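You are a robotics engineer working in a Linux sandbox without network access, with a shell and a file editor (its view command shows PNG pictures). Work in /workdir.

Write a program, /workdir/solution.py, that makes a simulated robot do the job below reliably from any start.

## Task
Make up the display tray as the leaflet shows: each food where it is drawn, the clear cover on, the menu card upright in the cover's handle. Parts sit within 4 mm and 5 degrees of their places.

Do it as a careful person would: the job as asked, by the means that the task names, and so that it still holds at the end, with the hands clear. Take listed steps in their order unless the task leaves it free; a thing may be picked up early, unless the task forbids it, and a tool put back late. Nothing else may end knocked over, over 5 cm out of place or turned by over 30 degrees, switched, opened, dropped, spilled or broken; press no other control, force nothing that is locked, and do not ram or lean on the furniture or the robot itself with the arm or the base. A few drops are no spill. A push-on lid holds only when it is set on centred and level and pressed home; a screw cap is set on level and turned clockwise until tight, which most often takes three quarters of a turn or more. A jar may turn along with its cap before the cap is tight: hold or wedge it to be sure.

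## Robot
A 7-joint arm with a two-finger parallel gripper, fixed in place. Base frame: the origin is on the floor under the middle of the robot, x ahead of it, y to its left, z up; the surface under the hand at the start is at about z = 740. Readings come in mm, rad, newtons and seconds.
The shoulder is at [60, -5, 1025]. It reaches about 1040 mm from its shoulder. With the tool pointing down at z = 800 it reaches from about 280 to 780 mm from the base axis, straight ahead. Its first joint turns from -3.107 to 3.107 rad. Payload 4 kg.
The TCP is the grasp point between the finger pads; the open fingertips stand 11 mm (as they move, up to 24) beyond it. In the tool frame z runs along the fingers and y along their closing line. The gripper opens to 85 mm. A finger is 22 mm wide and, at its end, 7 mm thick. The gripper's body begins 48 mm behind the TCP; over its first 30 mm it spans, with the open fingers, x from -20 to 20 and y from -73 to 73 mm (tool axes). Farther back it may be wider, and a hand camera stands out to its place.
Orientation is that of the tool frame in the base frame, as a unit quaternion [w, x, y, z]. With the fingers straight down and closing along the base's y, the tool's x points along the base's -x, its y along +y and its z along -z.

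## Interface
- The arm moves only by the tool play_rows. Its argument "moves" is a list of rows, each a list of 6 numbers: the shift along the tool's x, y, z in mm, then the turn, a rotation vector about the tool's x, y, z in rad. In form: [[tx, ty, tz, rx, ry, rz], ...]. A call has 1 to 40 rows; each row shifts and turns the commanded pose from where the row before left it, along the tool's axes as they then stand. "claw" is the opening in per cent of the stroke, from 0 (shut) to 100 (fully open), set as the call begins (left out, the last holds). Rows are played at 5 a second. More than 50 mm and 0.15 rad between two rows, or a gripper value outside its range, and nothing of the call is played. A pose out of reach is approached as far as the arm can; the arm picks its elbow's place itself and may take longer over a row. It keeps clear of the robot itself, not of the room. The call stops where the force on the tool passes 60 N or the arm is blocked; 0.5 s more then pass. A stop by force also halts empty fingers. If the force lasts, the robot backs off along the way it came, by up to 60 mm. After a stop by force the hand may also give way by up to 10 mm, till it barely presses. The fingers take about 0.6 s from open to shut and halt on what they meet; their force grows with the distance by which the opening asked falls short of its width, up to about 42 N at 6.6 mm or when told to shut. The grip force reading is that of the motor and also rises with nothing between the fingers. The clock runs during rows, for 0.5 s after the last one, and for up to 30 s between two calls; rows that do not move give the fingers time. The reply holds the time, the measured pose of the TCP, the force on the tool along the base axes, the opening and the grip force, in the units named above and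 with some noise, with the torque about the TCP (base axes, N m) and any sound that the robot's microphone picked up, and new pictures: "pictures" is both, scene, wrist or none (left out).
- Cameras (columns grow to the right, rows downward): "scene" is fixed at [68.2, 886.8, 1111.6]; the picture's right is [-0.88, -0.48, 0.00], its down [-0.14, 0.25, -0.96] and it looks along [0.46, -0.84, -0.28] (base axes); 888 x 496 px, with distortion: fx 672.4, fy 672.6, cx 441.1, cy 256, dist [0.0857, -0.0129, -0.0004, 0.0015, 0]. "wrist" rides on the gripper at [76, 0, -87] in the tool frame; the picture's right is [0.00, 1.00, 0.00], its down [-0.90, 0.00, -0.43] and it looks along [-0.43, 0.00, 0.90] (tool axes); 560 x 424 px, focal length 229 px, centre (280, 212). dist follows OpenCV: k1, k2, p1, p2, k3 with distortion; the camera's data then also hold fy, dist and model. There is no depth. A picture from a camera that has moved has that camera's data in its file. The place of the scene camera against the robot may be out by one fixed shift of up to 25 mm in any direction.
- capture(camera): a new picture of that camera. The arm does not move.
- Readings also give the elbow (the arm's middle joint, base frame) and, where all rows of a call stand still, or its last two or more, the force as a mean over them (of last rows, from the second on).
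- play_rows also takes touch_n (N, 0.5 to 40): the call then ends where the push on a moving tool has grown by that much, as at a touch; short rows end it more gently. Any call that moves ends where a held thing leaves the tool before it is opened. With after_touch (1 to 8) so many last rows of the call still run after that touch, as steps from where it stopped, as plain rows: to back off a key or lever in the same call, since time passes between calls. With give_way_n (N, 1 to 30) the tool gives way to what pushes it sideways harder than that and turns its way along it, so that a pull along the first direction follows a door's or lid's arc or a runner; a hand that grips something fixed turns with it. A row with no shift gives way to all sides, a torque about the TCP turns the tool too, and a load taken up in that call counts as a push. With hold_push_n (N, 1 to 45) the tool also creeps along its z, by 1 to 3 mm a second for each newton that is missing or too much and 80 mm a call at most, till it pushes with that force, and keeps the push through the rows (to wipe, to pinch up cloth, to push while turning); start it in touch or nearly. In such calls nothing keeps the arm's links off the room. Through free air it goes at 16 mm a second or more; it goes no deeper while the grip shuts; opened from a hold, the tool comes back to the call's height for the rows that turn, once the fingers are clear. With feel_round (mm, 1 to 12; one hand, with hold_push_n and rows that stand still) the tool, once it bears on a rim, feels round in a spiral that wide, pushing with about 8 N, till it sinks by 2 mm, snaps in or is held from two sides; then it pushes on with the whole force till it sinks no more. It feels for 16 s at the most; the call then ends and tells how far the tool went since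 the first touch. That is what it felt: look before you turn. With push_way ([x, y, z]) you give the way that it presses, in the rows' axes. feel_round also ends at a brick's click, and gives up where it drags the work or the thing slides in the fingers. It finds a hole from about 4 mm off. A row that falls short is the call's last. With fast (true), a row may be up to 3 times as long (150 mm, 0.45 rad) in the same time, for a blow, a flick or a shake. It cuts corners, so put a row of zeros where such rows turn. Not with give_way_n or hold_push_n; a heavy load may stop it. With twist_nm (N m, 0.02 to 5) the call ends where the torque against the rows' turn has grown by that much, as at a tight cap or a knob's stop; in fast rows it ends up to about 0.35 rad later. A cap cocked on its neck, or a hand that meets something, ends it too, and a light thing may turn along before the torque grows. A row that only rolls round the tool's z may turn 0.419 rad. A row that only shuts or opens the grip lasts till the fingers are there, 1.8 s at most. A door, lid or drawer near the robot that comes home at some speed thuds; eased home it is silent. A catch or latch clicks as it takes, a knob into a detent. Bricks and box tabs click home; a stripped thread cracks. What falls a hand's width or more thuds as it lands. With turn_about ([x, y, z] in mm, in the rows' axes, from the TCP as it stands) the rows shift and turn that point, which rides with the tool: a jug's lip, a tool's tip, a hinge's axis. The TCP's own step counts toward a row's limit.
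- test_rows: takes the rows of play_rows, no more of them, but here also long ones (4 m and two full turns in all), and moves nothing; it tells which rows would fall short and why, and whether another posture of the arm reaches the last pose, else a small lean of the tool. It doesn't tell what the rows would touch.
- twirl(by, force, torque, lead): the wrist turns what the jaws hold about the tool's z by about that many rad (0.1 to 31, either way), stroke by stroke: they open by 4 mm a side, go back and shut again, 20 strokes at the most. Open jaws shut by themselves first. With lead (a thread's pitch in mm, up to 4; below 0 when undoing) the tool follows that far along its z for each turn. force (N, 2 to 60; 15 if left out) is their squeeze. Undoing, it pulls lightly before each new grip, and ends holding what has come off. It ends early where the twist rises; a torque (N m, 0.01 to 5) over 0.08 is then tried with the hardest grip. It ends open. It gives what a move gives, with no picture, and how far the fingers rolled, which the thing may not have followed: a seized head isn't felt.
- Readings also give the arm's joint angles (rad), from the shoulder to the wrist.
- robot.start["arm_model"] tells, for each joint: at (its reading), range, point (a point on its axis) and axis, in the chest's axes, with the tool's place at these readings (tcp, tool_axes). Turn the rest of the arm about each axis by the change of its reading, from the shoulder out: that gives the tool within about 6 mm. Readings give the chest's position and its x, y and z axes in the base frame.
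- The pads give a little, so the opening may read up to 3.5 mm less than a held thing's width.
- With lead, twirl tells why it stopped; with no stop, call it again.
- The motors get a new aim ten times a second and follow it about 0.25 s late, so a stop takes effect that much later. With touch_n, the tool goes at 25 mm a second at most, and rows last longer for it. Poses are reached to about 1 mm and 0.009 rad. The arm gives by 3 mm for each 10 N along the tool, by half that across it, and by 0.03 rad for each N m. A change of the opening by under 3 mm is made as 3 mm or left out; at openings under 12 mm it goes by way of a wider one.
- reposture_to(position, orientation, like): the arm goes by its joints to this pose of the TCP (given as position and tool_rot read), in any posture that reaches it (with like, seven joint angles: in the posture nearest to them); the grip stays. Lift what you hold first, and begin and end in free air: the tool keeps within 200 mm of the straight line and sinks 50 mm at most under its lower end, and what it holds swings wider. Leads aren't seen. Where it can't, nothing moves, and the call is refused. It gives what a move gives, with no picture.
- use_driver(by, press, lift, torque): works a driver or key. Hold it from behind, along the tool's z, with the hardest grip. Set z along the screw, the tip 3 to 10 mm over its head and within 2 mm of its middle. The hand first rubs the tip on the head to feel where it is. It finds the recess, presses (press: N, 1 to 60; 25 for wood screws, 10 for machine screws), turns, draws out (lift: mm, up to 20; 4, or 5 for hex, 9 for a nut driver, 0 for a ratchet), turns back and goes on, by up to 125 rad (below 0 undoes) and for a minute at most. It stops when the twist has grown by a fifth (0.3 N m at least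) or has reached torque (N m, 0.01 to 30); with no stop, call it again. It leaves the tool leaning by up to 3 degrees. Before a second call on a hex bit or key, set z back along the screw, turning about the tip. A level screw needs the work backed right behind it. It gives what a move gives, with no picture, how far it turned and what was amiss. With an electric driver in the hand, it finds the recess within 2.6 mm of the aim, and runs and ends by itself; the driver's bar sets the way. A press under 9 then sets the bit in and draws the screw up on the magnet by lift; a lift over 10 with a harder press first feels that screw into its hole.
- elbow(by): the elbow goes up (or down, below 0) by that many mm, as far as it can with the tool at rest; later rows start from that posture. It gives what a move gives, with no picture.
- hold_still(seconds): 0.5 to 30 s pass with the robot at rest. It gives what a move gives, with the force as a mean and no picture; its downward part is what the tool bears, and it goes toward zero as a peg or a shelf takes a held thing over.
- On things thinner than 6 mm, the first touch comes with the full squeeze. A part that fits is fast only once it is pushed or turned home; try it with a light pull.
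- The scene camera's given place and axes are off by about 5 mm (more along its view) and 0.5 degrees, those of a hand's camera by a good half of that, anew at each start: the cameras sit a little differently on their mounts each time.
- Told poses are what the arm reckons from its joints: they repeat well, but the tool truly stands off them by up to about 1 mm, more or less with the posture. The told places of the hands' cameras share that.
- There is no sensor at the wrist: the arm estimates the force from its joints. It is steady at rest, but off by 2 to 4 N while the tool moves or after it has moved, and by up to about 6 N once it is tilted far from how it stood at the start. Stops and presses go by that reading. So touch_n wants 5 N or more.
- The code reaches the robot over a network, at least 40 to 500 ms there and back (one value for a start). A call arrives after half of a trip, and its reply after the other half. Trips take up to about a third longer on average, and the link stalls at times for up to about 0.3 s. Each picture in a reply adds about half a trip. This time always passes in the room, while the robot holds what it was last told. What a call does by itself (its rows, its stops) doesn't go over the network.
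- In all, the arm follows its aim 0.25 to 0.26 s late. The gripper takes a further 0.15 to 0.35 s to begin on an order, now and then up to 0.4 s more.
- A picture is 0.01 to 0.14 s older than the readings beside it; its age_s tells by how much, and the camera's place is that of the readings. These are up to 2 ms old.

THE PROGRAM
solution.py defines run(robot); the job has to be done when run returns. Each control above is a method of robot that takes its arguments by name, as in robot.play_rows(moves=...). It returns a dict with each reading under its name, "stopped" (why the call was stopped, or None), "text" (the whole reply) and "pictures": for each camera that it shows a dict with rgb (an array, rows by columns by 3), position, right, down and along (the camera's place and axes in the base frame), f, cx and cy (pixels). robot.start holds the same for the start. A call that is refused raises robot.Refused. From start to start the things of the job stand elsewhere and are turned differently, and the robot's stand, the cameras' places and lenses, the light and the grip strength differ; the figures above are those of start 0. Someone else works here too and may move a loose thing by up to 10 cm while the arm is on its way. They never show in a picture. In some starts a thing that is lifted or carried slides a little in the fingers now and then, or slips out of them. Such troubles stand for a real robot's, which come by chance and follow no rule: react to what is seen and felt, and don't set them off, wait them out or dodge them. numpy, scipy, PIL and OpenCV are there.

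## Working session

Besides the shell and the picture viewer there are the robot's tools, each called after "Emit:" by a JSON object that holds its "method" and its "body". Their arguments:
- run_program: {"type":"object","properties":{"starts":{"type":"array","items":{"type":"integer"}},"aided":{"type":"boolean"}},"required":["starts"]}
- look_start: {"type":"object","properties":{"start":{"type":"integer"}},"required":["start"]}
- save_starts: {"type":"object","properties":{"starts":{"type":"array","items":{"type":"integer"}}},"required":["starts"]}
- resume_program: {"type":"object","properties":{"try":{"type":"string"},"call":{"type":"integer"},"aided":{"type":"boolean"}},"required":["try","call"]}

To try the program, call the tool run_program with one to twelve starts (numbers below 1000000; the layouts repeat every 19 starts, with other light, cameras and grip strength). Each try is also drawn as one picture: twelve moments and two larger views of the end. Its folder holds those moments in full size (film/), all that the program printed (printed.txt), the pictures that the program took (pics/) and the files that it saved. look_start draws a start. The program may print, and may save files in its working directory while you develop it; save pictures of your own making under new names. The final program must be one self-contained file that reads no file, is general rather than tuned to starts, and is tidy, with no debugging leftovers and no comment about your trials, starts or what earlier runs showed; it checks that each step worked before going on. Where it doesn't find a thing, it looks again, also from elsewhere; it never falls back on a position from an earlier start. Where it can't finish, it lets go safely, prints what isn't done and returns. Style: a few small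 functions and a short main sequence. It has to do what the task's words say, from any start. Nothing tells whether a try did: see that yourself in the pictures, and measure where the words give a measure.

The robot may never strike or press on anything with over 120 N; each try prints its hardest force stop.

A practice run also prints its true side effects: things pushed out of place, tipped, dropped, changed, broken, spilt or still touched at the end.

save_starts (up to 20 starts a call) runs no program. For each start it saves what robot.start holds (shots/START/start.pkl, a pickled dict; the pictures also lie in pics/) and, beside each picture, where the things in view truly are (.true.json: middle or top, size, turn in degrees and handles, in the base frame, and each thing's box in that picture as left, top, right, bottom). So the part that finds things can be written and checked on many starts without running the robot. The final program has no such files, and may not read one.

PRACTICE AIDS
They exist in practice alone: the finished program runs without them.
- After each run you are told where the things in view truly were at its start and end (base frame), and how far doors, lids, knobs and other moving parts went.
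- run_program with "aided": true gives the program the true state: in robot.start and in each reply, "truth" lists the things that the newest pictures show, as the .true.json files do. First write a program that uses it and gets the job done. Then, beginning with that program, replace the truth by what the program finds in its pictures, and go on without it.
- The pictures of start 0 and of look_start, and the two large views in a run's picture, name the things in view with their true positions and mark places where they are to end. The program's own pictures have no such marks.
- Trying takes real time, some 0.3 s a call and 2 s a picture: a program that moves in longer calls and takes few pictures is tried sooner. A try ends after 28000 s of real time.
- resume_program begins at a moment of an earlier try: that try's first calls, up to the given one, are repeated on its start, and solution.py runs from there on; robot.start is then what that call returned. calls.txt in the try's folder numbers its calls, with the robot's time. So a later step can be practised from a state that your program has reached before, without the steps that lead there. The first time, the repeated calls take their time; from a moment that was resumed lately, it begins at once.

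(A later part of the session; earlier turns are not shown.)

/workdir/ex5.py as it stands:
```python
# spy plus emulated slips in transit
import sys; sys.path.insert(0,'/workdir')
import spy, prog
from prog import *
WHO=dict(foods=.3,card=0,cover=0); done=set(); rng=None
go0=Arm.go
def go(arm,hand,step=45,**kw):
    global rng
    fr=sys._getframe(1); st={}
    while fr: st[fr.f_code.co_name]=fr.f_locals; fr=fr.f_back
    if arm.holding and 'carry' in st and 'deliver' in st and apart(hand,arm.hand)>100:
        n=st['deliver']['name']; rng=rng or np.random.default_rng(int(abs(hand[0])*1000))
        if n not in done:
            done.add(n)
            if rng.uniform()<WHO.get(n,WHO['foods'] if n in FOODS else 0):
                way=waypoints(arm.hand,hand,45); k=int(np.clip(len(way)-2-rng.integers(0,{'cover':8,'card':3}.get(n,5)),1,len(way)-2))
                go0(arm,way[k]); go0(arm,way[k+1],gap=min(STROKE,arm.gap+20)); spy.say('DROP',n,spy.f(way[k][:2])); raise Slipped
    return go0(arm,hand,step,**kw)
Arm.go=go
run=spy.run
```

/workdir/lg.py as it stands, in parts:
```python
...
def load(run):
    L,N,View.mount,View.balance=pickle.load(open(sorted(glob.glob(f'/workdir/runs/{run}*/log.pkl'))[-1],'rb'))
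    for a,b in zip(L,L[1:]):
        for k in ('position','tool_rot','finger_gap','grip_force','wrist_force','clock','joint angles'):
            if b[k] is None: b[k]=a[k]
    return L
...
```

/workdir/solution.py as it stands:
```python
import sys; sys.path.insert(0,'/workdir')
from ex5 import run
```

Emit:
{"method": "run_program", "body": {"starts": [66,67,70], "aided": true}}

```text
start 66: the program ran to its end; ended at 753 s after 395 calls; force stops 0; side effects: none; picture: runs/076_start66/film.png
truly, at the start (base frame, mm): display tray middle [625.0, -114.0, 763.0], turned 91.0 degrees; rice block middle [567.0, 266.0, 763.0], turned 0.0 degrees; vegetable fritter middle [572.0, 185.0, 755.0], turned -70.0 degrees; fried chicken piece middle [568.0, 103.0, 759.0], turned 7.0 degrees; tempeh finger middle [463.0, 285.0, 753.0], turned -2.0 degrees; tempeh finger middle [466.0, 231.0, 753.0], turned 3.0 degrees; corn round middle [464.0, 167.0, 761.0], turned -90.0 degrees; watermelon block middle [467.0, 95.0, 757.0], turned -94.0 degrees; clear tray cover middle [560.0, -478.0, 776.0], turned 39.0 degrees; menu card middle [706.0, 165.0, 778.0], turned -87.0 degrees
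truly, at the end (base frame, mm): display tray middle [643.0, -142.0, 763.0], turned 99.0 degrees; rice block middle [550.0, -113.0, 762.0], turned -80.0 degrees; vegetable fritter middle [623.0, -101.0, 754.0], turned 99.0 degrees; fried chicken piece middle [718.0, -85.0, 758.0], turned 159.0 degrees; tempeh finger middle [603.0, 105.0, 759.0], turned 0.0 degrees; tempeh finger middle [561.0, -191.0, 753.0], turned 9.0 degrees; corn round middle [613.0, 74.0, 776.0], turned -71.0 degrees; watermelon block middle [599.0, 32.0, 783.0], turned -91.0 degrees; clear tray cover middle [560.0, -478.0, 776.0], turned 39.0 degrees; menu card middle [707.0, 166.0, 778.0], turned -87.0 degrees; portion pan middle [655.0, -6.0, 785.0], turned -90.0 degrees; card stand middle [707.0, 166.0, 751.0], turned 3.0 degrees; leaflet middle [916.0, -91.0, 873.0], turned -90.0 degrees
n the tool changed by as much a [] (601 105 814) 40.5
239 move failed outer tempeh 40.5
245 tumbled outer tempeh (603 105 758) tilt 20 true (-1 -0 16)
247 find outer tempeh (1.6 -0.1 -1.0 0.9) tilt 16
251 ! fill_and_cover:outer tempeh ['go', 'lower', 'pick_up:outer tempeh'] 4: the force on the tool changed by as much a [] (601 105 814) 40.5
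252 move failed outer tempeh 40.5
258 tumbled outer tempeh (603 104 757) tilt 11 true (-1 1 16)
260 find outer tempeh (1.6 -0.1 -1.0 1.0) tilt 16
264 ! fill_and_cover:outer tempeh ['go', 'lower', 'pick_up:outer tempeh'] 4: the force on the tool changed by as much a [] (600 105 814) 40.5
265 move failed outer tempeh 40.5
271 tumbled outer tempeh (603 105 757) tilt 21 true (-1 0 16)
273 find outer tempeh (1.9 -0.1 -1.0 0.9) tilt 16
277 ! fill_and_cover:outer tempeh ['go', 'lower', 'pick_up:outer tempeh'] 4: the force on the tool changed by as much a [] (600 105 815) 40.5
278 move failed outer tempeh 40.5
284 tumbled outer tempeh (602 105 758) tilt 26 true (-0 0 16)
284 grip (0 0 0) w27 laid (26 -0) room 29
309 pinch False dz 121.5 7.5 0.0
315 tumbled outer tempeh (603 105 758) tilt 6 true (-0 -0 16)
317 find outer tempeh (0.9 0.1 -1.0 1.3) tilt 16
321 ! fill_and_cover:outer tempeh ['go', 'lower', 'pick_up:outer tempeh'] 4: the force on the tool changed by as much a [] (601 104 814) 40.5
322 move failed outer tempeh 40.5
328 tumbled outer tempeh (603 105 758) tilt 25 true (0 -0 16)
330 find outer tempeh (1.0 -0.1 -1.0 1.5) tilt 16
334 ! fill_and_cover:outer tempeh ['go', 'lower', 'pick_up:outer tempeh'] 4: the force on the tool changed by as much a [] (601 105 815) 40.5
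335 move failed outer tempeh 40.5
341 tumbled outer tempeh (603 105 758) tilt 25 true (0 0 16)
343 find outer tempeh (1.5 0.2 -1.0 1.1) tilt 16
347 ! fill_and_cover:outer tempeh ['go', 'lower', 'pick_up:outer tempeh'] 3: the force on the tool changed by as much a [] (601 104 815) 40.8
348 move failed outer tempeh 40.5
354 tumbled outer tempeh (603 105 759) tilt 21 true (-0 0 16)
354 grip (0 0 0) w27 laid (21 -2) room 30
379 pinch False dz 120.4 6.8 0.0
385 tumbled outer tempeh (603 105 758) tilt 26 true (-0 -0 16)
387 find outer tempeh (1.4 0.3 -1.0 1.4) tilt 16
391 ! fill_and_cover:outer tempeh ['go', 'lower', 'pick_up:outer tempeh'] 4: the force on the tool changed by as much a [] (602 104 815) 40.8
392 move failed outer tempeh 40.8
Not done: the outer tempeh does not come to its place.
393 END 7.61: fri 0.4/0, ric 0.7/1, chi 1.0/0, inn 1.6/0, out 30.4/0

start 67: the program ran to its end; ended at 1406 s after 643 calls; force stops 0; side effects: none; picture: runs/076_start67/film.png
truly, at the start (base frame, mm): display tray middle [682.0, -83.0, 763.0], turned 176.0 degrees; rice block middle [648.0, 379.0, 763.0], turned 12.0 degrees; vegetable fritter middle [669.0, 300.0, 755.0], turned -58.0 degrees; fried chicken piece middle [682.0, 220.0, 759.0], turned 19.0 degrees; tempeh finger middle [542.0, 377.0, 753.0], turned 10.0 degrees; tempeh finger middle [556.0, 324.0, 753.0], turned 15.0 degrees; corn round middle [567.0, 261.0, 761.0], turned -78.0 degrees; watermelon block middle [585.0, 191.0, 757.0], turned -82.0 degrees; clear tray cover middle [575.0, -455.0, 776.0], turned -149.0 degrees; menu card middle [790.0, 249.0, 778.0], turned -90.0 degrees; portion pan middle [614.0, 292.0, 746.0], turned -78.0 degrees; card stand middle [791.0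, 249.0, 751.0], turned 0.0 degrees
truly, at the end (base frame, mm): display tray middle [682.0, -84.0, 763.0], turned 176.0 degrees; rice block middle [633.0, -170.0, 762.0], turned -4.0 degrees; vegetable fritter middle [618.0, -118.0, 754.0], turned -178.0 degrees; fried chicken piece middle [642.0, 1.0, 758.0], turned -124.0 degrees; tempeh finger middle [710.0, -175.0, 753.0], turned 86.0 degrees; tempeh finger middle [658.0, -81.0, 753.0], turned 37.0 degrees; corn round middle [567.0, 261.0, 761.0], turned -78.0 degrees; watermelon block middle [585.0, 191.0, 757.0], turned -82.0 degrees; clear tray cover middle [575.0, -455.0, 776.0], turned -149.0 degrees; menu card middle [790.0, 249.0, 778.0], turned -90.0 degrees; leaflet middle [972.0, -75.0, 873.0], turned -91.0 degrees; card stand middle [791.0, 249.0, 751.0], turned 0.0 degrees; portion pan middle [614.0, 292.0, 746.0], turned -78.0 degrees
32 DROP fritter (641 -54)
36 move failed fritter 74.1
42 tumbled fritter (632 -92 756) tilt 6 true (-1 2 0)
46 fritter (3.3 7.4 10.2) true (2.7 7.1 10.0 0.0)
99 DROP chicken (655 57)
103 move failed chicken 73.5
115 tumbled chicken (647 -9 762) tilt 29 true (0 3 180)
115 grip (50 0 0) w46 laid (25 15) room -13
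141 nudge True (-6 20)
147 tumbled chicken (641 8 765) tilt 28 true (2 3 180)
147 grip (30 0 0) w45 laid (27 9) room 12
190 pinch True dz -6.9 45.6 3.0
204 tumbled chicken (370 456 757) tilt 9 true (-2 5 180)
206 upturned chicken
206 grip (10 0 -35) w47 laid (0 65) room 191
239 pinch True dz 0.2 46.8 3.0
253 tumbled chicken (482 -37 755) tilt 2 true (-6 -1 0)
287 DROP inner tempeh (666 -9)
291 move failed inner tempeh 53.1
297 tumbled inner tempeh (670 -68 783) tilt 56 true (-1 0 59)
297 grip (330 0 0) w45 laid (-51 25) room 8
320 pinch True dz 6.4 47.7 2.3
330 tumbled inner tempeh (670 -68 783) tilt 60 true (-1 -0 59)
330 grip (330 0 0) w44 laid (-54 31) room 6
359 pinch True dz 4.9 33.6 2.3
369 tumbled inner tempeh (668 -71 780) tilt 54 true (-1 -0 54)
369 grip (330 0 0) w44 laid (-52 15) room 13
395 pinch False dz 91.3 20.4 0.2
401 tumbled inner tempeh (662 -78 766) tilt 57 true (-1 0 41)
401 grip (240 0 0) w40 laid (35 49) room -21
426 nudge True (-12 -22)
432 tumbled inner tempeh (659 -81 764) tilt 46 true (1 2 35)
432 grip (210 0 0) w29 laid (34 34) room -23
465 nudge True (-12 -22)
471 tumbled inner tempeh (659 -81 759) tilt 76 true (0 1 24)
471 grip (40 0 0) w27 laid (-52 -11) room -24
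506 nudge False (-12 -22)
524 survey 480
530 tumbled inner tempeh (542 377 754) tilt 4 true (-0 0 0)
568 no outer tempeh at (540 376)
570 find outer tempeh (5.4 0.0 1.0 0.6) 
573 ! fill_and_cover:outer tempeh ['go', 'lower', 'pick_up:outer tempeh'] 5: the force on the tool changed by as much a [] (662 -78 807) 32.4
574 move failed outer tempeh 32.1
592 survey 480
622 survey 390
Not done: the outer tempeh is not to be seen.
641 END 7.93: fri 31.1/6, ric 1.2/0, chi 2.5/0, inn 0.3/0, out 31.7/0

start 70: the program ran to its end; ended at 1778 s after 839 calls; force stops 0; side effects: none; picture: runs/076_start70/film.png
truly, at the start (base frame, mm): display tray middle [590.0, -105.0, 763.0], turned -74.0 degrees; rice block middle [667.0, 319.0, 763.0], turned -21.0 degrees; vegetable fritter middle [641.0, 242.0, 755.0], turned -91.0 degrees; fried chicken piece middle [607.0, 168.0, 759.0], turned -14.0 degrees; tempeh finger middle [577.0, 375.0, 753.0], turned -23.0 degrees; tempeh finger middle [559.0, 324.0, 753.0], turned -18.0 degrees; corn round middle [534.0, 265.0, 761.0], turned -111.0 degrees; watermelon block middle [511.0, 197.0, 757.0], turned -115.0 degrees; clear tray cover middle [589.0, -456.0, 776.0], turned 57.0 degrees; menu card middle [787.0, 170.0, 778.0], turned -72.0 degrees
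truly, at the end (base frame, mm): display tray middle [579.0, -90.0, 763.0], turned -79.0 degrees; rice block middle [676.0, -115.0, 762.0], turned -79.0 degrees; vegetable fritter middle [602.0, -129.0, 754.0], turned -79.0 degrees; fried chicken piece middle [508.0, -150.0, 758.0], turned -18.0 degrees; tempeh finger middle [653.0, -9.0, 753.0], turned 12.0 degrees; tempeh finger middle [639.0, 34.0, 749.0], turned 12.0 degrees; corn round middle [569.0, -40.0, 760.0], turned -129.0 degrees; watermelon block middle [481.0, -60.0, 756.0], turned 11.0 degrees; clear tray cover middle [589.0, -456.0, 776.0], turned 57.0 degrees; menu card middle [787.0, 170.0, 778.0], turned -72.0 degrees; leaflet middle [961.0, -19.0, 873.0], turned -93.0 degrees; card stand middle [788.0, 170.0, 751.0], turned 18.0 degrees; portion pan middle [590.0, 265.0, 746.0], turned -111.0 degrees
pturned fritter
143 grip (180 0 -35) w53 laid (0 65) room 289
171 pinch True dz 4.4 51.1 3.1
181 tumbled fritter (383 427 752) tilt 5 true (0 -1 180)
183 upturned fritter
183 grip (110 0 0) w56 laid (1 5) room 2641
225 pinch True dz -1.7 49.6 4.1
239 tumbled fritter (361 -211 751) tilt 1 true (0 1 180)
241 upturned fritter
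241 grip (50 0 -35) w53 laid (0 65) room 64
268 pinch True dz 7.1 47.1 6.0
282 tumbled fritter (363 432 751) tilt 3 true (1 0 0)
304 fritter (-1.0 -1.2 2.2) true (-0.6 -0.8 -1.0 0.0)
336 DROP chicken (536 -85)
340 move failed chicken 73.2
352 tumbled chicken (524 -184 760) tilt 13 true (-1 4 180)
354 upturned chicken
354 grip (30 0 0) w47 laid (-13 4) room 1
373 nudge True (-6 14)
379 tumbled chicken (518 -171 760) tilt 19 true (-1 4 180)
381 upturned chicken
381 grip (0 0 0) w45 laid (-18 8) room 6
424 pinch True dz -6.9 45.0 2.1
438 tumbled chicken (396 424 758) tilt 5 true (0 -1 180)
440 upturned chicken
440 grip (70 0 -35) w47 laid (0 65) room 1499
477 pinch True dz -1.5 47.1 3.5
479 ! fill_and_cover:chicken ['go', 'travel', 'lay_out:chicken']  [('out of reach', 'row 2 (row 2: joint 6 at its end (1 is a')] (403 426 869) 47.1
482 home
495 tumbled chicken (344 -241 756) tilt 6 true (-5 -0 0)
565 DROP outer tempeh (621 110)
569 move failed outer tempeh 53.3
575 tumbled outer tempeh (640 30 750) tilt 6 true (-0 -0 180)
577 find outer tempeh (-0.1 -0.5 0.8 -0.3) tilt 180
581 ! fill_and_cover:outer tempeh ['go', 'lower', 'pick_up:outer tempeh'] 4: the force on the tool changed by as much a [] (641 32 808) 40.3
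582 move failed outer tempeh 40.0
600 survey 480
606 tumbled outer tempeh (640 30 749) tilt 1 true (-0 -0 180)
608 find outer tempeh (0.1 -0.2 0.0 -0.5) tilt 180
616 move failed outer tempeh 40.3
628 tumbled outer tempeh (660 -36 752) tilt 2 true (0 -1 0)
630 no outer tempeh at (660 -36)
630 grip (10 0 0) w27 laid (1 -2) room -12
645 nudge True (7 12)
651 tumbled outer tempeh (665 -26 753) tilt 1 true (1 -0 0)
655 outer tempeh (-9.5 21.7 -0.1) true (-8.4 20.8 1.0 0.0)
711 corn (-2.6 -1.2 -0.5) true (-0.9 -0.8 0.4 0.0)
734 no inner tempeh at (667 -47)
746 survey 480
748 no inner tempeh at (638 34)
750 no inner tempeh at (671 -59)
752 no inner tempeh at (679 -1)
764 survey 390
766 no inner tempeh at (639 34)
768 no inner tempeh at (683 1)
770 no inner tempeh at (674 -58)
788 survey 480
818 survey 390
Not done: the inner tempeh is not to be seen.
837 END 7.85: fri 2.0/0, ric 2.4/0, chi 3.0/1, inn 31.4/1, out 1.1/1, mel 3.2/0, cor 0.3/1
```

View /workdir/runs/076_start66/film.png

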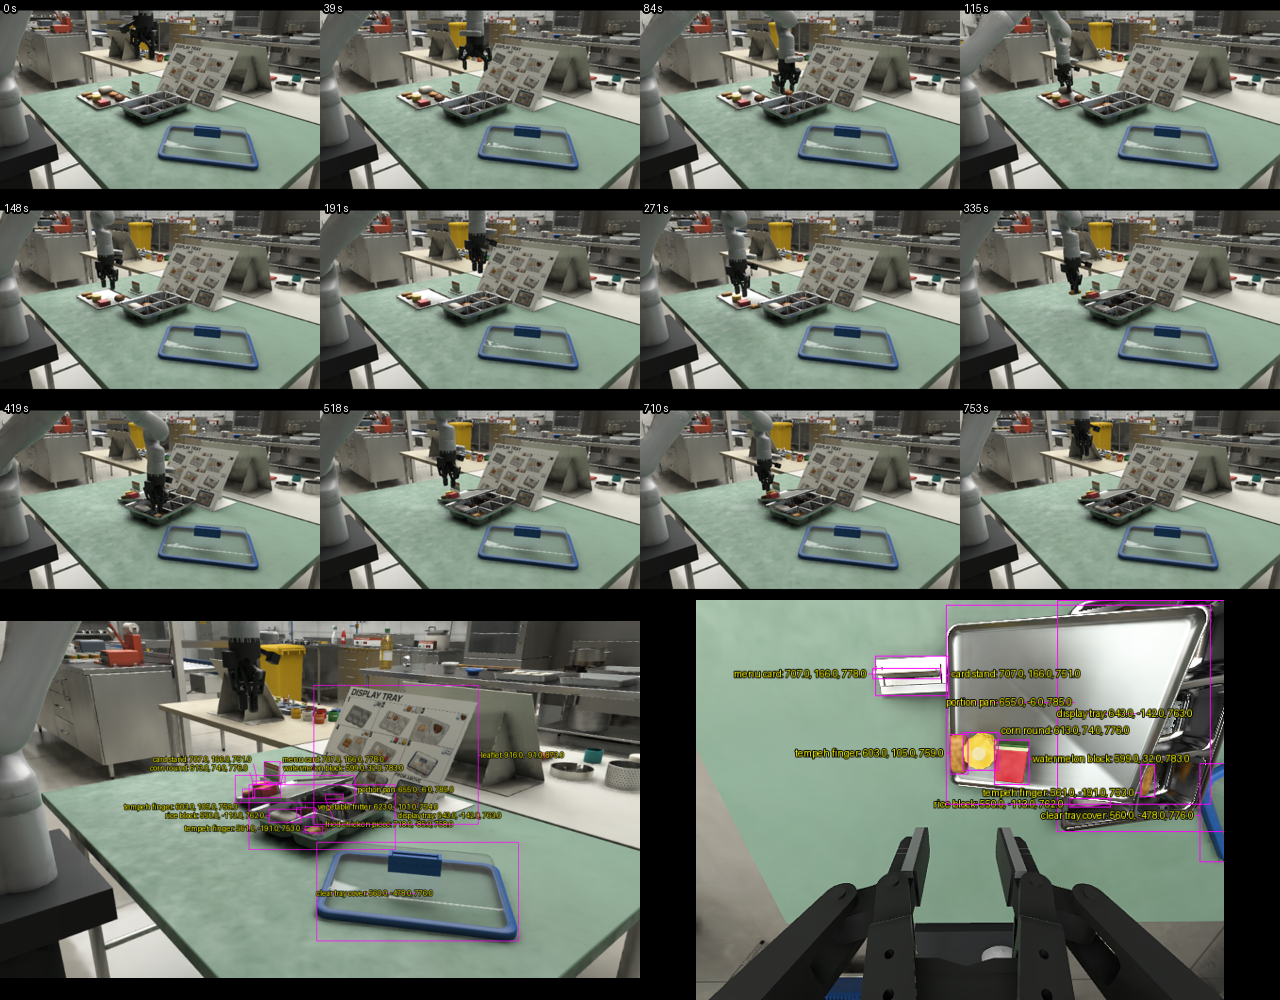

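```bash
cd /workdir && head -60 runs/076_start66/printed.txt | cut -c1-220; ls runs/076_start66
```

```text
82 chicken (1.5 -2.9 2.7) true (0.8 -1.8 1.0 0.0)
114 DROP inner tempeh (498 56)
118 move failed inner tempeh 52.8
124 tumbled inner tempeh (500 36 750) tilt 0 true (-1 0 0)
133 ! fill_and_cover:inner tempeh ['go', 'carry', 'deliver:inner tempeh'] 4: the held thing left the tool; the commande [] (500 36 791) 20.5
138 move failed inner tempeh 29.2
144 tumbled inner tempeh (498 35 750) tilt 3 true (-1 -0 0)
158 no tray at (626 -115)
168 move failed inner tempeh 28.8
174 tumbled inner tempeh (499 33 749) tilt 0 true (-1 1 0)
190 find tray (40.4 39.7 0.0 -90.3) 
193 blocked
228 no outer tempeh at (464 231)
230 no outer tempeh at (462 286)
234 find outer tempeh (1.2 -0.2 -1.0 1.4) tilt 16
238 ! fill_and_cover:outer tempeh ['go', 'lower', 'pick_up:outer tempeh'] 4: the force on the tool changed by as much a [] (601 105 814) 40.5
239 move failed outer tempeh 40.5
245 tumbled outer tempeh (603 105 758) tilt 20 true (-1 -0 16)
247 find outer tempeh (1.6 -0.1 -1.0 0.9) tilt 16
251 ! fill_and_cover:outer tempeh ['go', 'lower', 'pick_up:outer tempeh'] 4: the force on the tool changed by as much a [] (601 105 814) 40.5
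252 move failed outer tempeh 40.5
258 tumbled outer tempeh (603 104 757) tilt 11 true (-1 1 16)
260 find outer tempeh (1.6 -0.1 -1.0 1.0) tilt 16
264 ! fill_and_cover:outer tempeh ['go', 'lower', 'pick_up:outer tempeh'] 4: the force on the tool changed by as much a [] (600 105 814) 40.5
265 move failed outer tempeh 40.5
271 tumbled outer tempeh (603 105 757) tilt 21 true (-1 0 16)
273 find outer tempeh (1.9 -0.1 -1.0 0.9) tilt 16
277 ! fill_and_cover:outer tempeh ['go', 'lower', 'pick_up:outer tempeh'] 4: the force on the tool changed by as much a [] (600 105 815) 40.5
278 move failed outer tempeh 40.5
284 tumbled outer tempeh (602 105 758) tilt 26 true (-0 0 16)
284 grip (0 0 0) w27 laid (26 -0) room 29
309 pinch False dz 121.5 7.5 0.0
315 tumbled outer tempeh (603 105 758) tilt 6 true (-0 -0 16)
317 find outer tempeh (0.9 0.1 -1.0 1.3) tilt 16
321 ! fill_and_cover:outer tempeh ['go', 'lower', 'pick_up:outer tempeh'] 4: the force on the tool changed by as much a [] (601 104 814) 40.5
322 move failed outer tempeh 40.5
328 tumbled outer tempeh (603 105 758) tilt 25 true (0 -0 16)
330 find outer tempeh (1.0 -0.1 -1.0 1.5) tilt 16
334 ! fill_and_cover:outer tempeh ['go', 'lower', 'pick_up:outer tempeh'] 4: the force on the tool changed by as much a [] (601 105 815) 40.5
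335 move failed outer tempeh 40.5
341 tumbled outer tempeh (603 105 758) tilt 25 true (0 0 16)
343 find outer tempeh (1.5 0.2 -1.0 1.1) tilt 16
347 ! fill_and_cover:outer tempeh ['go', 'lower', 'pick_up:outer tempeh'] 3: the force on the tool changed by as much a [] (601 104 815) 40.8
348 move failed outer tempeh 40.5
354 tumbled outer tempeh (603 105 759) tilt 21 true (-0 0 16)
354 grip (0 0 0) w27 laid (21 -2) room 30
379 pinch False dz 120.4 6.8 0.0
385 tumbled outer tempeh (603 105 758) tilt 26 true (-0 -0 16)
387 find outer tempeh (1.4 0.3 -1.0 1.4) tilt 16
391 ! fill_and_cover:outer tempeh ['go', 'lower', 'pick_up:outer tempeh'] 4: the force on the tool changed by as much a [] (602 104 815) 40.8
392 move failed outer tempeh 40.8
Not done: the outer tempeh does not come to its place.
393 END 7.61: fri 0.4/0, ric 0.7/1, chi 1.0/0, inn 1.6/0, out 30.4/0
calls.txt
film
film.png
log.pkl
notes.txt
pics
printed.txt
solution.py
```

```bash
cd /workdir && cat runs/076_start66/notes.txt | head -30 | cut -c1-300; sed -n 112,200p runs/076_start66/calls.txt | cut -c1-160
```

```text
12 survey 480
20 mount (-1.0 -2.4 -0.4 0.0 -0.1 0)
20 find tray (0.2 -0.5 0.0 -0.1) 
22 find fritter (1.6 -0.5 0.0 -0.1) 
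22 plan (175 -0 0) (175 0 0)
40 find fritter (-1.8 0.0 0.0 -1.7) 
40 fritter (0.8 -0.2 -1.6) true (1.0 -0.1 0.0 0.0)
42 find rice (-0.4 -2.1 0.0 0.1) 
42 plan (0 0 0) (180 0 0)
60 find rice (1.0 0.7 0.0 -0.2) 
60 rice (0.6 0.5 0.0) true (0.7 -0.5 0.0 0.0)
62 find chicken (-0.4 -1.2 0.0 -0.6) 
62 plan (-2 0 -3) (-2 -0 -3)
80 find chicken (-1.4 1.0 0.0 1.2) 
80 unconfirmed tray
82 find tray (-0.3 0.3 0.0 -0.5) 
82 chicken (1.5 -2.9 2.7) true (0.8 -1.8 1.0 0.0)
100 find chicken (-1.0 0.0 0.0 1.2) 
100 unconfirmed tray
102 find tray (-0.2 0.5 0.0 -0.4) 
102 chicken (-0.4 -1.2 0.5) true (-1.2 -0.7 -1.0 0.0)
104 find inner tempeh (0.6 -0.7 0.0 0.2) 
104 plan (0 0 0) (0 -0 0)
114 DROP inner tempeh (498 56)
118 find tray (0.3 -0.1 0.0 -0.4) 
118 move failed inner tempeh 52.8
124 tumbled inner tempeh (500 36 750) tilt 0 true (-1 0 0)
126 find inner tempeh (-0.2 -0.9 0.6 0.1) 
126 plan (0 0 0) (0 -0 0)
133 ! fill_and_cover:inner tempeh ['go', 'carry', 'deliver:inner tempeh'] 4: the held thing left the tool; the commande [] (500 36 791) 20.5
112 246.6 s play_rows
113 248.1 s play_rows
114 249.5 s play_rows
115 252.2 s play_rows
116 253.4 s play_rows
117 255.2 s play_rows
118 255.3 s capture
119 258.8 s play_rows
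120 258.9 s capture
121 260.7 s play_rows
122 260.9 s capture
123 263.1 s play_rows
124 263.2 s capture
125 270.7 s play_rows
126 270.8 s capture
127 273.7 s play_rows
128 273.9 s capture
129 274.9 s play_rows
130 277.7 s play_rows
131 280.2 s play_rows
132 282.9 s play_rows
133 284.1 s play_rows
134 285.8 s hold_still
135 288.3 s play_rows
136 289.5 s play_rows
137 292.2 s play_rows
138 292.4 s capture
139 296.4 s play_rows
140 296.5 s capture
141 298.3 s play_rows
142 298.5 s capture
143 300.7 s play_rows
144 300.9 s capture
145 307.9 s play_rows
146 308.1 s capture
147 311.2 s play_rows
148 311.4 s capture
149 312.4 s play_rows
150 315.1 s play_rows
151 317.8 s play_rows
152 324.9 s play_rows
153 326.4 s play_rows
154 327.5 s play_rows
155 329.4 s play_rows
156 329.6 s capture
157 331.1 s play_rows
158 331.4 s capture
159 334.7 s play_rows
160 337.8 s play_rows
161 340.6 s play_rows
162 343.7 s play_rows
163 345.2 s play_rows
164 346.1 s play_rows
165 348.8 s play_rows
166 349.0 s capture
167 352.1 s play_rows
168 352.3 s capture
169 355.9 s play_rows
170 356.1 s capture
171 358.6 s play_rows
172 358.8 s capture
173 361.0 s play_rows
174 361.2 s capture
175 368.8 s play_rows
176 369.0 s capture
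177 372.9 s play_rows
178 373.1 s capture
179 374.1 s play_rows
180 376.8 s play_rows
181 379.5 s play_rows
182 382.4 s play_rows
183 383.9 s play_rows
184 385.1 s play_rows
185 387.0 s play_rows
186 387.2 s capture
187 388.8 s play_rows
188 389.0 s capture
189 391.6 s play_rows
190 391.8 s capture
191 396.9 s play_rows
192 398.4 s play_rows
193 399.5 s play_rows
194 400.4 s play_rows
195 400.6 s capture
196 402.2 s play_rows
197 402.4 s capture
198 405.0 s play_rows
199 405.2 s capture
200 410.1 s play_rows
```

```bash
cd /workdir && for d in runs/0[3-7]*; do s=$(grep -o 'from [a-z0-9]* import' $d/solution.py | head -1 | cut -d' ' -f2); n=$(grep -c DROP $d/printed.txt); m=$(grep -c 'left the tool' $d/printed.txt); e=$(grep -o 'END [0-9.]*' $d/printed.txt | tail -1); nd=$(grep -c 'Not done' $d/printed.txt); if [ "$n" != 0 ] || [ "$m" != 0 ]; then echo "$(basename $d) $s drops=$n left=$m $e nd=$nd"; fi; done; cat spy.py
```

```text
033_start36 spy drops=0 left=3  nd=0
033_start42 spy drops=0 left=1  nd=1
034_start36 spy drops=0 left=2 END 0.65 nd=0
035_start54 spy drops=0 left=1 END 0.53 nd=0
035_start56 spy drops=0 left=1 END 116.32 nd=1
035_start58 spy drops=0 left=1 END 0.63 nd=0
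035_start60 spy drops=0 left=2 END 57.99 nd=1
043_start62 ex5 drops=1 left=0 END 92.95 nd=1
043_start63 ex5 drops=1 left=0 END 113.08 nd=1
043_start64 ex5 drops=1 left=1 END 94.38 nd=1
043_start65 ex5 drops=4 left=5 END 18.00 nd=1
044_start62 ex5 drops=1 left=1 END 92.82 nd=1
044_start63 ex5 drops=1 left=0 END 112.80 nd=1
044_start64 ex5 drops=1 left=1 END 126.83 nd=1
044_start65 ex5 drops=3 left=1 END 98.24 nd=1
047_start62 ex5 drops=2 left=2 END 145.19 nd=1
047_start65 ex5 drops=2 left=1 END 36.00 nd=0
048_start1 ex8 drops=1 left=0 END 113.14 nd=1
048_start2 ex8 drops=1 left=0 END 129.48 nd=1
050_start3 ex8 drops=1 left=0 END 32.98 nd=1
050_start4 ex8 drops=1 left=3 END 0.60 nd=0
050_start5 ex8 drops=1 left=0 END 0.35 nd=0
050_start6 ex8 drops=1 left=2 END 0.50 nd=0
051_start10 ex8 drops=1 left=0 END 89.72 nd=0
051_start11 ex8 drops=1 left=0 END 90.90 nd=0
051_start12 ex8 drops=1 left=0 END 79.75 nd=1
051_start7 ex8 drops=1 left=0 END 77.11 nd=1
051_start8 ex8 drops=1 left=0 END 97.50 nd=0
051_start9 ex8 drops=1 left=0 END 76.05 nd=0
052_start12 ex8 drops=2 left=1 END 0.90 nd=0
052_start13 ex8 drops=2 left=0 END 0.56 nd=0
052_start14 ex8 drops=2 left=0 END 0.79 nd=0
052_start3 ex8 drops=2 left=0 END 0.71 nd=0
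052_start7 ex8 drops=1 left=0 END 41.30 nd=1
053_start15 ex8 drops=1 left=0 END 0.00 nd=0
053_start16 ex8 drops=1 left=0 END 0.25 nd=0
053_start7 ex8 drops=1 left=0 END 0.00 nd=0
054_start69 spy drops=0 left=1 END 0.74 nd=0
054_start71 spy drops=0 left=1 END 0.52 nd=0
054_start73 spy drops=0 left=1 END 0.75 nd=0
054_start75 spy drops=0 left=1 END 0.75 nd=0
057_start78  drops=0 left=1  nd=0
060_start78  drops=0 left=1  nd=0
076_start66 ex5 drops=1 left=1 END 7.61 nd=1
076_start67 ex5 drops=3 left=0 END 7.93 nd=1
076_start70 ex5 drops=3 left=0 END 7.85 nd=1
# development wrapper: runs prog.py, logs every call, prints beliefs beside the truth (when aided)
import sys; sys.path.insert(0,'/workdir')
import pickle, numpy as np, prog
from prog import *
N={'display tray':'tray','rice block':'rice','vegetable fritter':'fritter','fried chicken piece':'chicken','tempeh finger':'tempeh','corn round':'corn','watermelon block':'melon','clear tray cover':'cover','menu card':'card','card stand':'stand','portion pan':'pan','leaflet':'leaflet'}
LOG=[]; NOTES=[]; TR=[]; SC=[]
def f(x,d=0): return '('+' '.join(('%.*f'%(d,t)).replace('-0.0','0').replace('-0 ','0 ') for t in x)+')'
def say(*a,show=True):
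    t='%d '%len(LOG)+' '.join(map(str,a)); NOTES.append(t)
    if show: print(t)
def truth(n,near):
    T=[p for m,p in TR if m==kind(n).split()[-1]]
    return min(T,key=lambda p:apart(p,near)) if T else None
class Spy:
    def __init__(s,r): s.r=r; s.start=r.start; s.Refused=r.Refused
    def __getattr__(s,k):
        def call(**kw):
            assert len(LOG)<1300,'too many calls'
            r=getattr(s.r,k)(**kw); fr=sys._getframe(1); st=[]
            while fr and fr.f_code.co_name!='run': st.append(fr.f_code.co_name+(':'+fr.f_locals['name'] if isinstance(fr.f_locals.get('name'),str) else '')); fr=fr.f_back
            e=dict(call=k,stack=st[::-1],kw={a:b for a,b in kw.items() if a!='moves'},**{a:r.get(a) for a in('clock','position','tool_rot','finger_gap','grip_force','wrist_force','stopped','joint angles')})
            e['poses']={k:v.copy() for k,v in SC[0].poses.items()} if SC else {}; e['from']=SC[0].arm.hand.copy() if SC else None
            if r.get('pictures'):
                e['pic']=r['pictures']['wrist']
                if r.get('truth'): TR[:]=e['truth']=[(N[t['name']],np.array([*t['centre'][:2],t['foot_top_z'][0],t['yaw']-(90 if t['name'] in('display tray','clear tray cover') else 0),t['tilt'],0.])) for t in r['truth']]
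            LOG.append(e); odd=[a for a in r if 'reach' in a or 'sound' in a]
            if (r['stopped'] or odd) and 'pinch' not in st and not('changed by as much' in (r['stopped'] or '') and 'set_down' in st): say('!',st[-1],[x for x in st[2:5] if x!='h'],(r['stopped'] or '')[15:60],[(a[:12],str(r[a])[:40]) for a in odd],f(r['position']),r['finger_gap'])
            return r
        return call
def wrapfn(o,k,after):
    g=getattr(o,k)
    def h(*a,**kw):
        r=g(*a,**kw); after(r,*a,**kw); return r
    setattr(o,k,h)
def on_tray(r,sc,n):
    place=FOODS.get(n,COVER_ON_TRAY); per=LOOKS[kind(n)].period
    if apart(r,place)>25: return
    e=r-place; e[3]=wrap(e[3],per); t,T=truth(n,sc.poses[n]),truth('tray',sc.poses['tray']); x=''
    if t is not None and T is not None:
        T=T*[1,1,1,1,0,0]; d=relative(T,t)-place; d[3]=wrap(d[3],per); x='true '+f(d[[0,1,3,4]],1)
    say(n,f(e[[0,1,3]] if n in FOODS else e,1),x,show=(misfit(n,r,place)>.7 or bool(x) and max(np.hypot(*(d-e)[:2]),abs(wrap(d[3]-e[3],per))/1.25)>2) and not(n=='inner tempeh' and e[1]<-6) or n=='cover' and VERBOSE)
def on_card(r,sc):
    t,T=truth('card',sc.poses['cover']),truth('cover',sc.poses['cover'])
    say('card',None if r is None else f((r-CARD_IN_COVER)[[0,1,2,4]],1),'true',None if t is None or T is None else f((relative(T*[1,1,1,1,0,0],t)-CARD_IN_COVER)[[0,1,2,4]],1))
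def on_find(ok,sc,n,*a):
    if not ok: return
    r=sc.poses[n]; t=truth(n,r)
    if t is not None:
        e=relative(t*[1,1,1,1,0,0],r); e[3]=wrap(e[3],LOOKS[kind(n)].period if n!='tray' else 360); say('find',n,f(e[:4],1),'tilt %.0f'%t[4] if t[4]>2 else '',show='card' not in n and max(np.hypot(*e[:2])-1.5,abs(e[3]),t[4],abs(e[2]))>3)
VERBOSE=False
wrapfn(Scene,'__init__',lambda r,sc,arm:SC.append(sc))
wrapfn(Scene,'on_tray',on_tray); wrapfn(Scene,'find_card_on_cover',on_card); wrapfn(Scene,'spot',on_find)
wrapfn(Scene,'survey',lambda r,sc,rad:say('survey',rad,show=len(LOG)>20 and 'free_place' not in LOG[-1]['stack']))
wrapfn(Scene,'recognise',lambda r,sc,n,v,g:r is None and say('no',n,'at',f(g[:2]),show=n!='flat card'))
wrapfn(Scene,'confirm',lambda r,sc,n,v,l:r or say('unconfirmed',n,show=n!='tray'))
wrapfn(Scene,'calibrate',lambda r,sc:(say('mount',f(View.mount,1),show=False),on_find(1,sc,'tray')))
wrapfn(prog,'move',lambda r,a,sc,n,*x:r or say('move failed',n,a.gap))
wrapfn(prog,'set_down',lambda r,a,h,hand,**k:r or say('blocked'))
wrapfn(prog,'plan_grip',lambda r,*a:say('plan',f(r[0][3:]),f(r[1][3:]),show=False))
def on_tumbled(r,sc,n):
    m=middle_of(r[0]); t=truth(n,m); say('tumbled',n,f(m),'tilt %.0f'%np.degrees(np.arccos(r[1][2])),'' if t is None else 'true '+f(np.r_[t[:2]-m[:2],t[4]]))
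wrapfn(Scene,'find_tumbled',on_tumbled)
wrapfn(Scene,'is_upturned',lambda r,sc,n:r and say('upturned',n))
wrapfn(Scene,'foods_have_shifted',lambda r,sc:r and say('SHIFTED'))
wrapfn(prog,'salvage_grip',lambda r,*a:say('grip',f(r[0][3:]),'w%.0f'%r[1],'laid',f(hand_with([0,0,0],r[3])[4:]),'room %.0f'%r[2]))
wrapfn(prog,'pinch',lambda r,a,h,w:say('pinch',r,'dz %.1f'%(a.hand[2]-h[2]),a.gap,a.squeeze))
wrapfn(Scene,'free_place',lambda r,sc:say('spare',f(r[:2]),show=False))
wrapfn(prog,'drag',lambda r,a,s,t,d,*x:d>11 and say('nudge',r,f((t-s)[:2])))
wrapfn(Arm,'home',lambda r,a:'travel' in LOG[-1]['stack'] and say('home'))
def verdict(robot):
    sc=SC[0]; T=None
    seen={}
    for e in LOG[::-1]+[None]:
        if e is None: break
    R=robot.capture(camera='wrist').get('truth',[])+robot.capture(camera='scene').get('truth',[])
    A=[(N[t['name']],np.array([*t['centre'][:2],t['foot_top_z'][0],t['yaw']-(90 if t['name'] in('display tray','clear tray cover') else 0),t['tilt'],0.])) for t in R]
    T=[p for m,p in A if m=='tray'][0]*[1,1,0,1,0,0]+[0,0,740,0,0,0]; out=[]; worst=0
    for n,place in dict(FOODS,cover=COVER_ON_TRAY,card=COVER_ON_TRAY+CARD_IN_COVER).items():
        c=[relative(T,p)-place for m,p in A if m==kind(n)]
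        if not c: out.append(n+' ?'); continue
        if n not in sc.poses: continue
        d=min(c,key=lambda d:np.hypot(*d[:2])); a=abs(wrap(d[3],LOOKS[kind(n)].period)); r=np.linalg.norm(d[:3])
        out.append('%s %.1f/%.0f%s'%(n[:3],r,a,'/t%.0f'%d[4] if d[4]>1 else '')); worst=max(worst,r/4,a/5,d[4]/5)
    say('END %.2f:'%worst,', '.join(out))
def run(robot,main=prog.run):
    try: main(Spy(robot))
    finally:
        try: verdict(robot)
        except Exception as x: print('no verdict',repr(x))
        pickle.dump((LOG,NOTES,View.mount,View.balance),open('log.pkl','wb')); open('notes.txt','w').write('\n'.join(NOTES))
```

```bash
cd /workdir && cat > t42.py <<'E'
import pickle,glob,os,numpy as np,re
for d in sorted(glob.glob('runs/0[2-7]*')):
    if not os.path.exists(d+'/log.pkl'): continue
    src=open(d+'/solution.py').read()
    if 'spy' not in src[:200]: continue
    try: L=pickle.load(open(d+'/log.pkl','rb'))[0]
    except Exception as x: print(d,x); continue
    end=re.findall(r'END [0-9.]+',open(d+'/printed.txt').read())
    ev=[]
    for i,e in enumerate(L):
        if 'left the tool' in (e['stopped'] or ''):
            nm=[s for s in e['stack'] if ':' in s]
            ev.append('%d %s %s from %s at %s'%(i,nm[-1] if nm else '',e['stack'][-3:],np.round(e['from'][:3]) if e.get('from') is not None else None,np.round(e['position'])))
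    print(os.path.basename(d),end[-1:] , *['\n    '+x for x in ev])
E
python t42.py 2>&1 | cut -c1-200
```

```text
022_start19 [] 
    100 look_over:tray ['look', 'travel', 'go'] from None at [453. 395. 976.]
022_start21 [] 
    121 guesses:tray ['look', 'travel', 'go'] from None at [ 428. -148. 1027.] 
    152 guesses:tray ['look', 'travel', 'go'] from None at [ 382.   87. 1005.]
022_start33 [] 
    48 move:rice ['h', 'move:rice', 'go'] from None at [622. 228. 800.] 
    99 move:inner tempeh ['h', 'move:inner tempeh', 'go'] from None at [518. 200. 795.]
023_start19 []
023_start21 [] 
    121 move:inner tempeh ['lower', 'go', 'play'] from None at [ 292. -523.  781.]
023_start33 [] 
    48 move:rice ['carry', 'go', 'play'] from None at [624. 228. 801.]
027_start20 []
027_start21 []
027_start22 []
027_start25 []
027_start33 []
027_start36 []
033_start22 []
033_start36 [] 
    74 look_over:rice ['travel', 'go', 'play'] from [594.  -7. 847.] at [578. -81. 848.] 
    75 look_over:rice ['travel', 'go', 'play'] from [578. -81. 848.] at [578. -81. 847.] 
    86 move:rice ['carry', 'go', 'play'] from [580. -79. 772.] at [581. -79. 797.]
033_start40 []
033_start42 [] 
    93 move:inner tempeh ['lower', 'go', 'play'] from [ 414. -111.  827.] at [ 414. -110.  793.]
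034_start36 ['END 0.65'] 
    48 move:rice ['carry', 'go', 'play'] from [711. 298. 772.] at [710. 298. 796.] 
    62 move:rice ['carry', 'go', 'play'] from [710. 298. 772.] at [711. 297. 798.]
034_start42 ['END 0.61']
034_start43 ['END 0.79']
034_start44 ['END 0.71']
034_start45 ['END 0.56']
034_start46 ['END 1.00']
034_start47 ['END 0.72']
034_start48 ['END 0.60']
035_start49 ['END 133.07']
035_start50 ['END 0.40']
035_start51 ['END 0.59']
035_start52 ['END 36.00']
035_start53 ['END 0.35']
035_start54 ['END 0.53'] 
    29 move:fritter ['travel', 'go', 'play'] from [643. 393. 795.] at [642. 393. 813.]
035_start55 ['END 0.55']
035_start56 ['END 116.32'] 
    50 move:rice ['travel', 'go', 'play'] from [609. 342. 847.] at [ 729. -147.  840.]
035_start57 ['END 0.79']
035_start58 ['END 0.63'] 
    52 move:rice ['travel', 'go', 'play'] from [ 641. -166.  841.] at [ 641. -165.  826.]
035_start59 ['END 0.71']
035_start60 ['END 57.99'] 
    228 move:cover ['travel', 'go', 'play'] from [ 641. -391.  837.] at [ 640. -392.  887.] 
    264 move:card ['travel', 'go', 'play'] from [778. 182. 882.] at [680.  46. 927.]
054_start66 ['END 0.75']
054_start67 ['END 0.77']
054_start68 ['END 0.54']
054_start69 ['END 0.74'] 
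    27 pick_up:fritter ['pick_up:fritter', 'grip', 'play'] from [570. 397. 770.] at [569. 398. 769.]
054_start70 ['END 0.54']
054_start71 ['END 0.52'] 
    27 pick_up:fritter ['pick_up:fritter', 'grip', 'play'] from [619. 146. 770.] at [619. 146. 770.]
054_start72 ['END 0.55']
054_start73 ['END 0.75'] 
    285 deliver:card ['lower', 'go', 'play'] from [677.  38. 949.] at [676.  38. 919.]
054_start74 ['END 0.43']
054_start75 ['END 0.75'] 
    243 deliver:cover ['travel', 'go', 'play'] from [ 612. -434.  837.] at [ 615. -434.  884.]
054_start76 ['END 0.50']
054_start77 ['END 0.73']
056_start78 ['END 0.75']
```

```bash
cd /workdir && cp prog.py solution.py && python -c "import solution" && cat judge.py | head -50
```

```text
# judges runs from their logs' last truths or from the printed end state
import sys,re,glob,numpy as np
from prog import *
```

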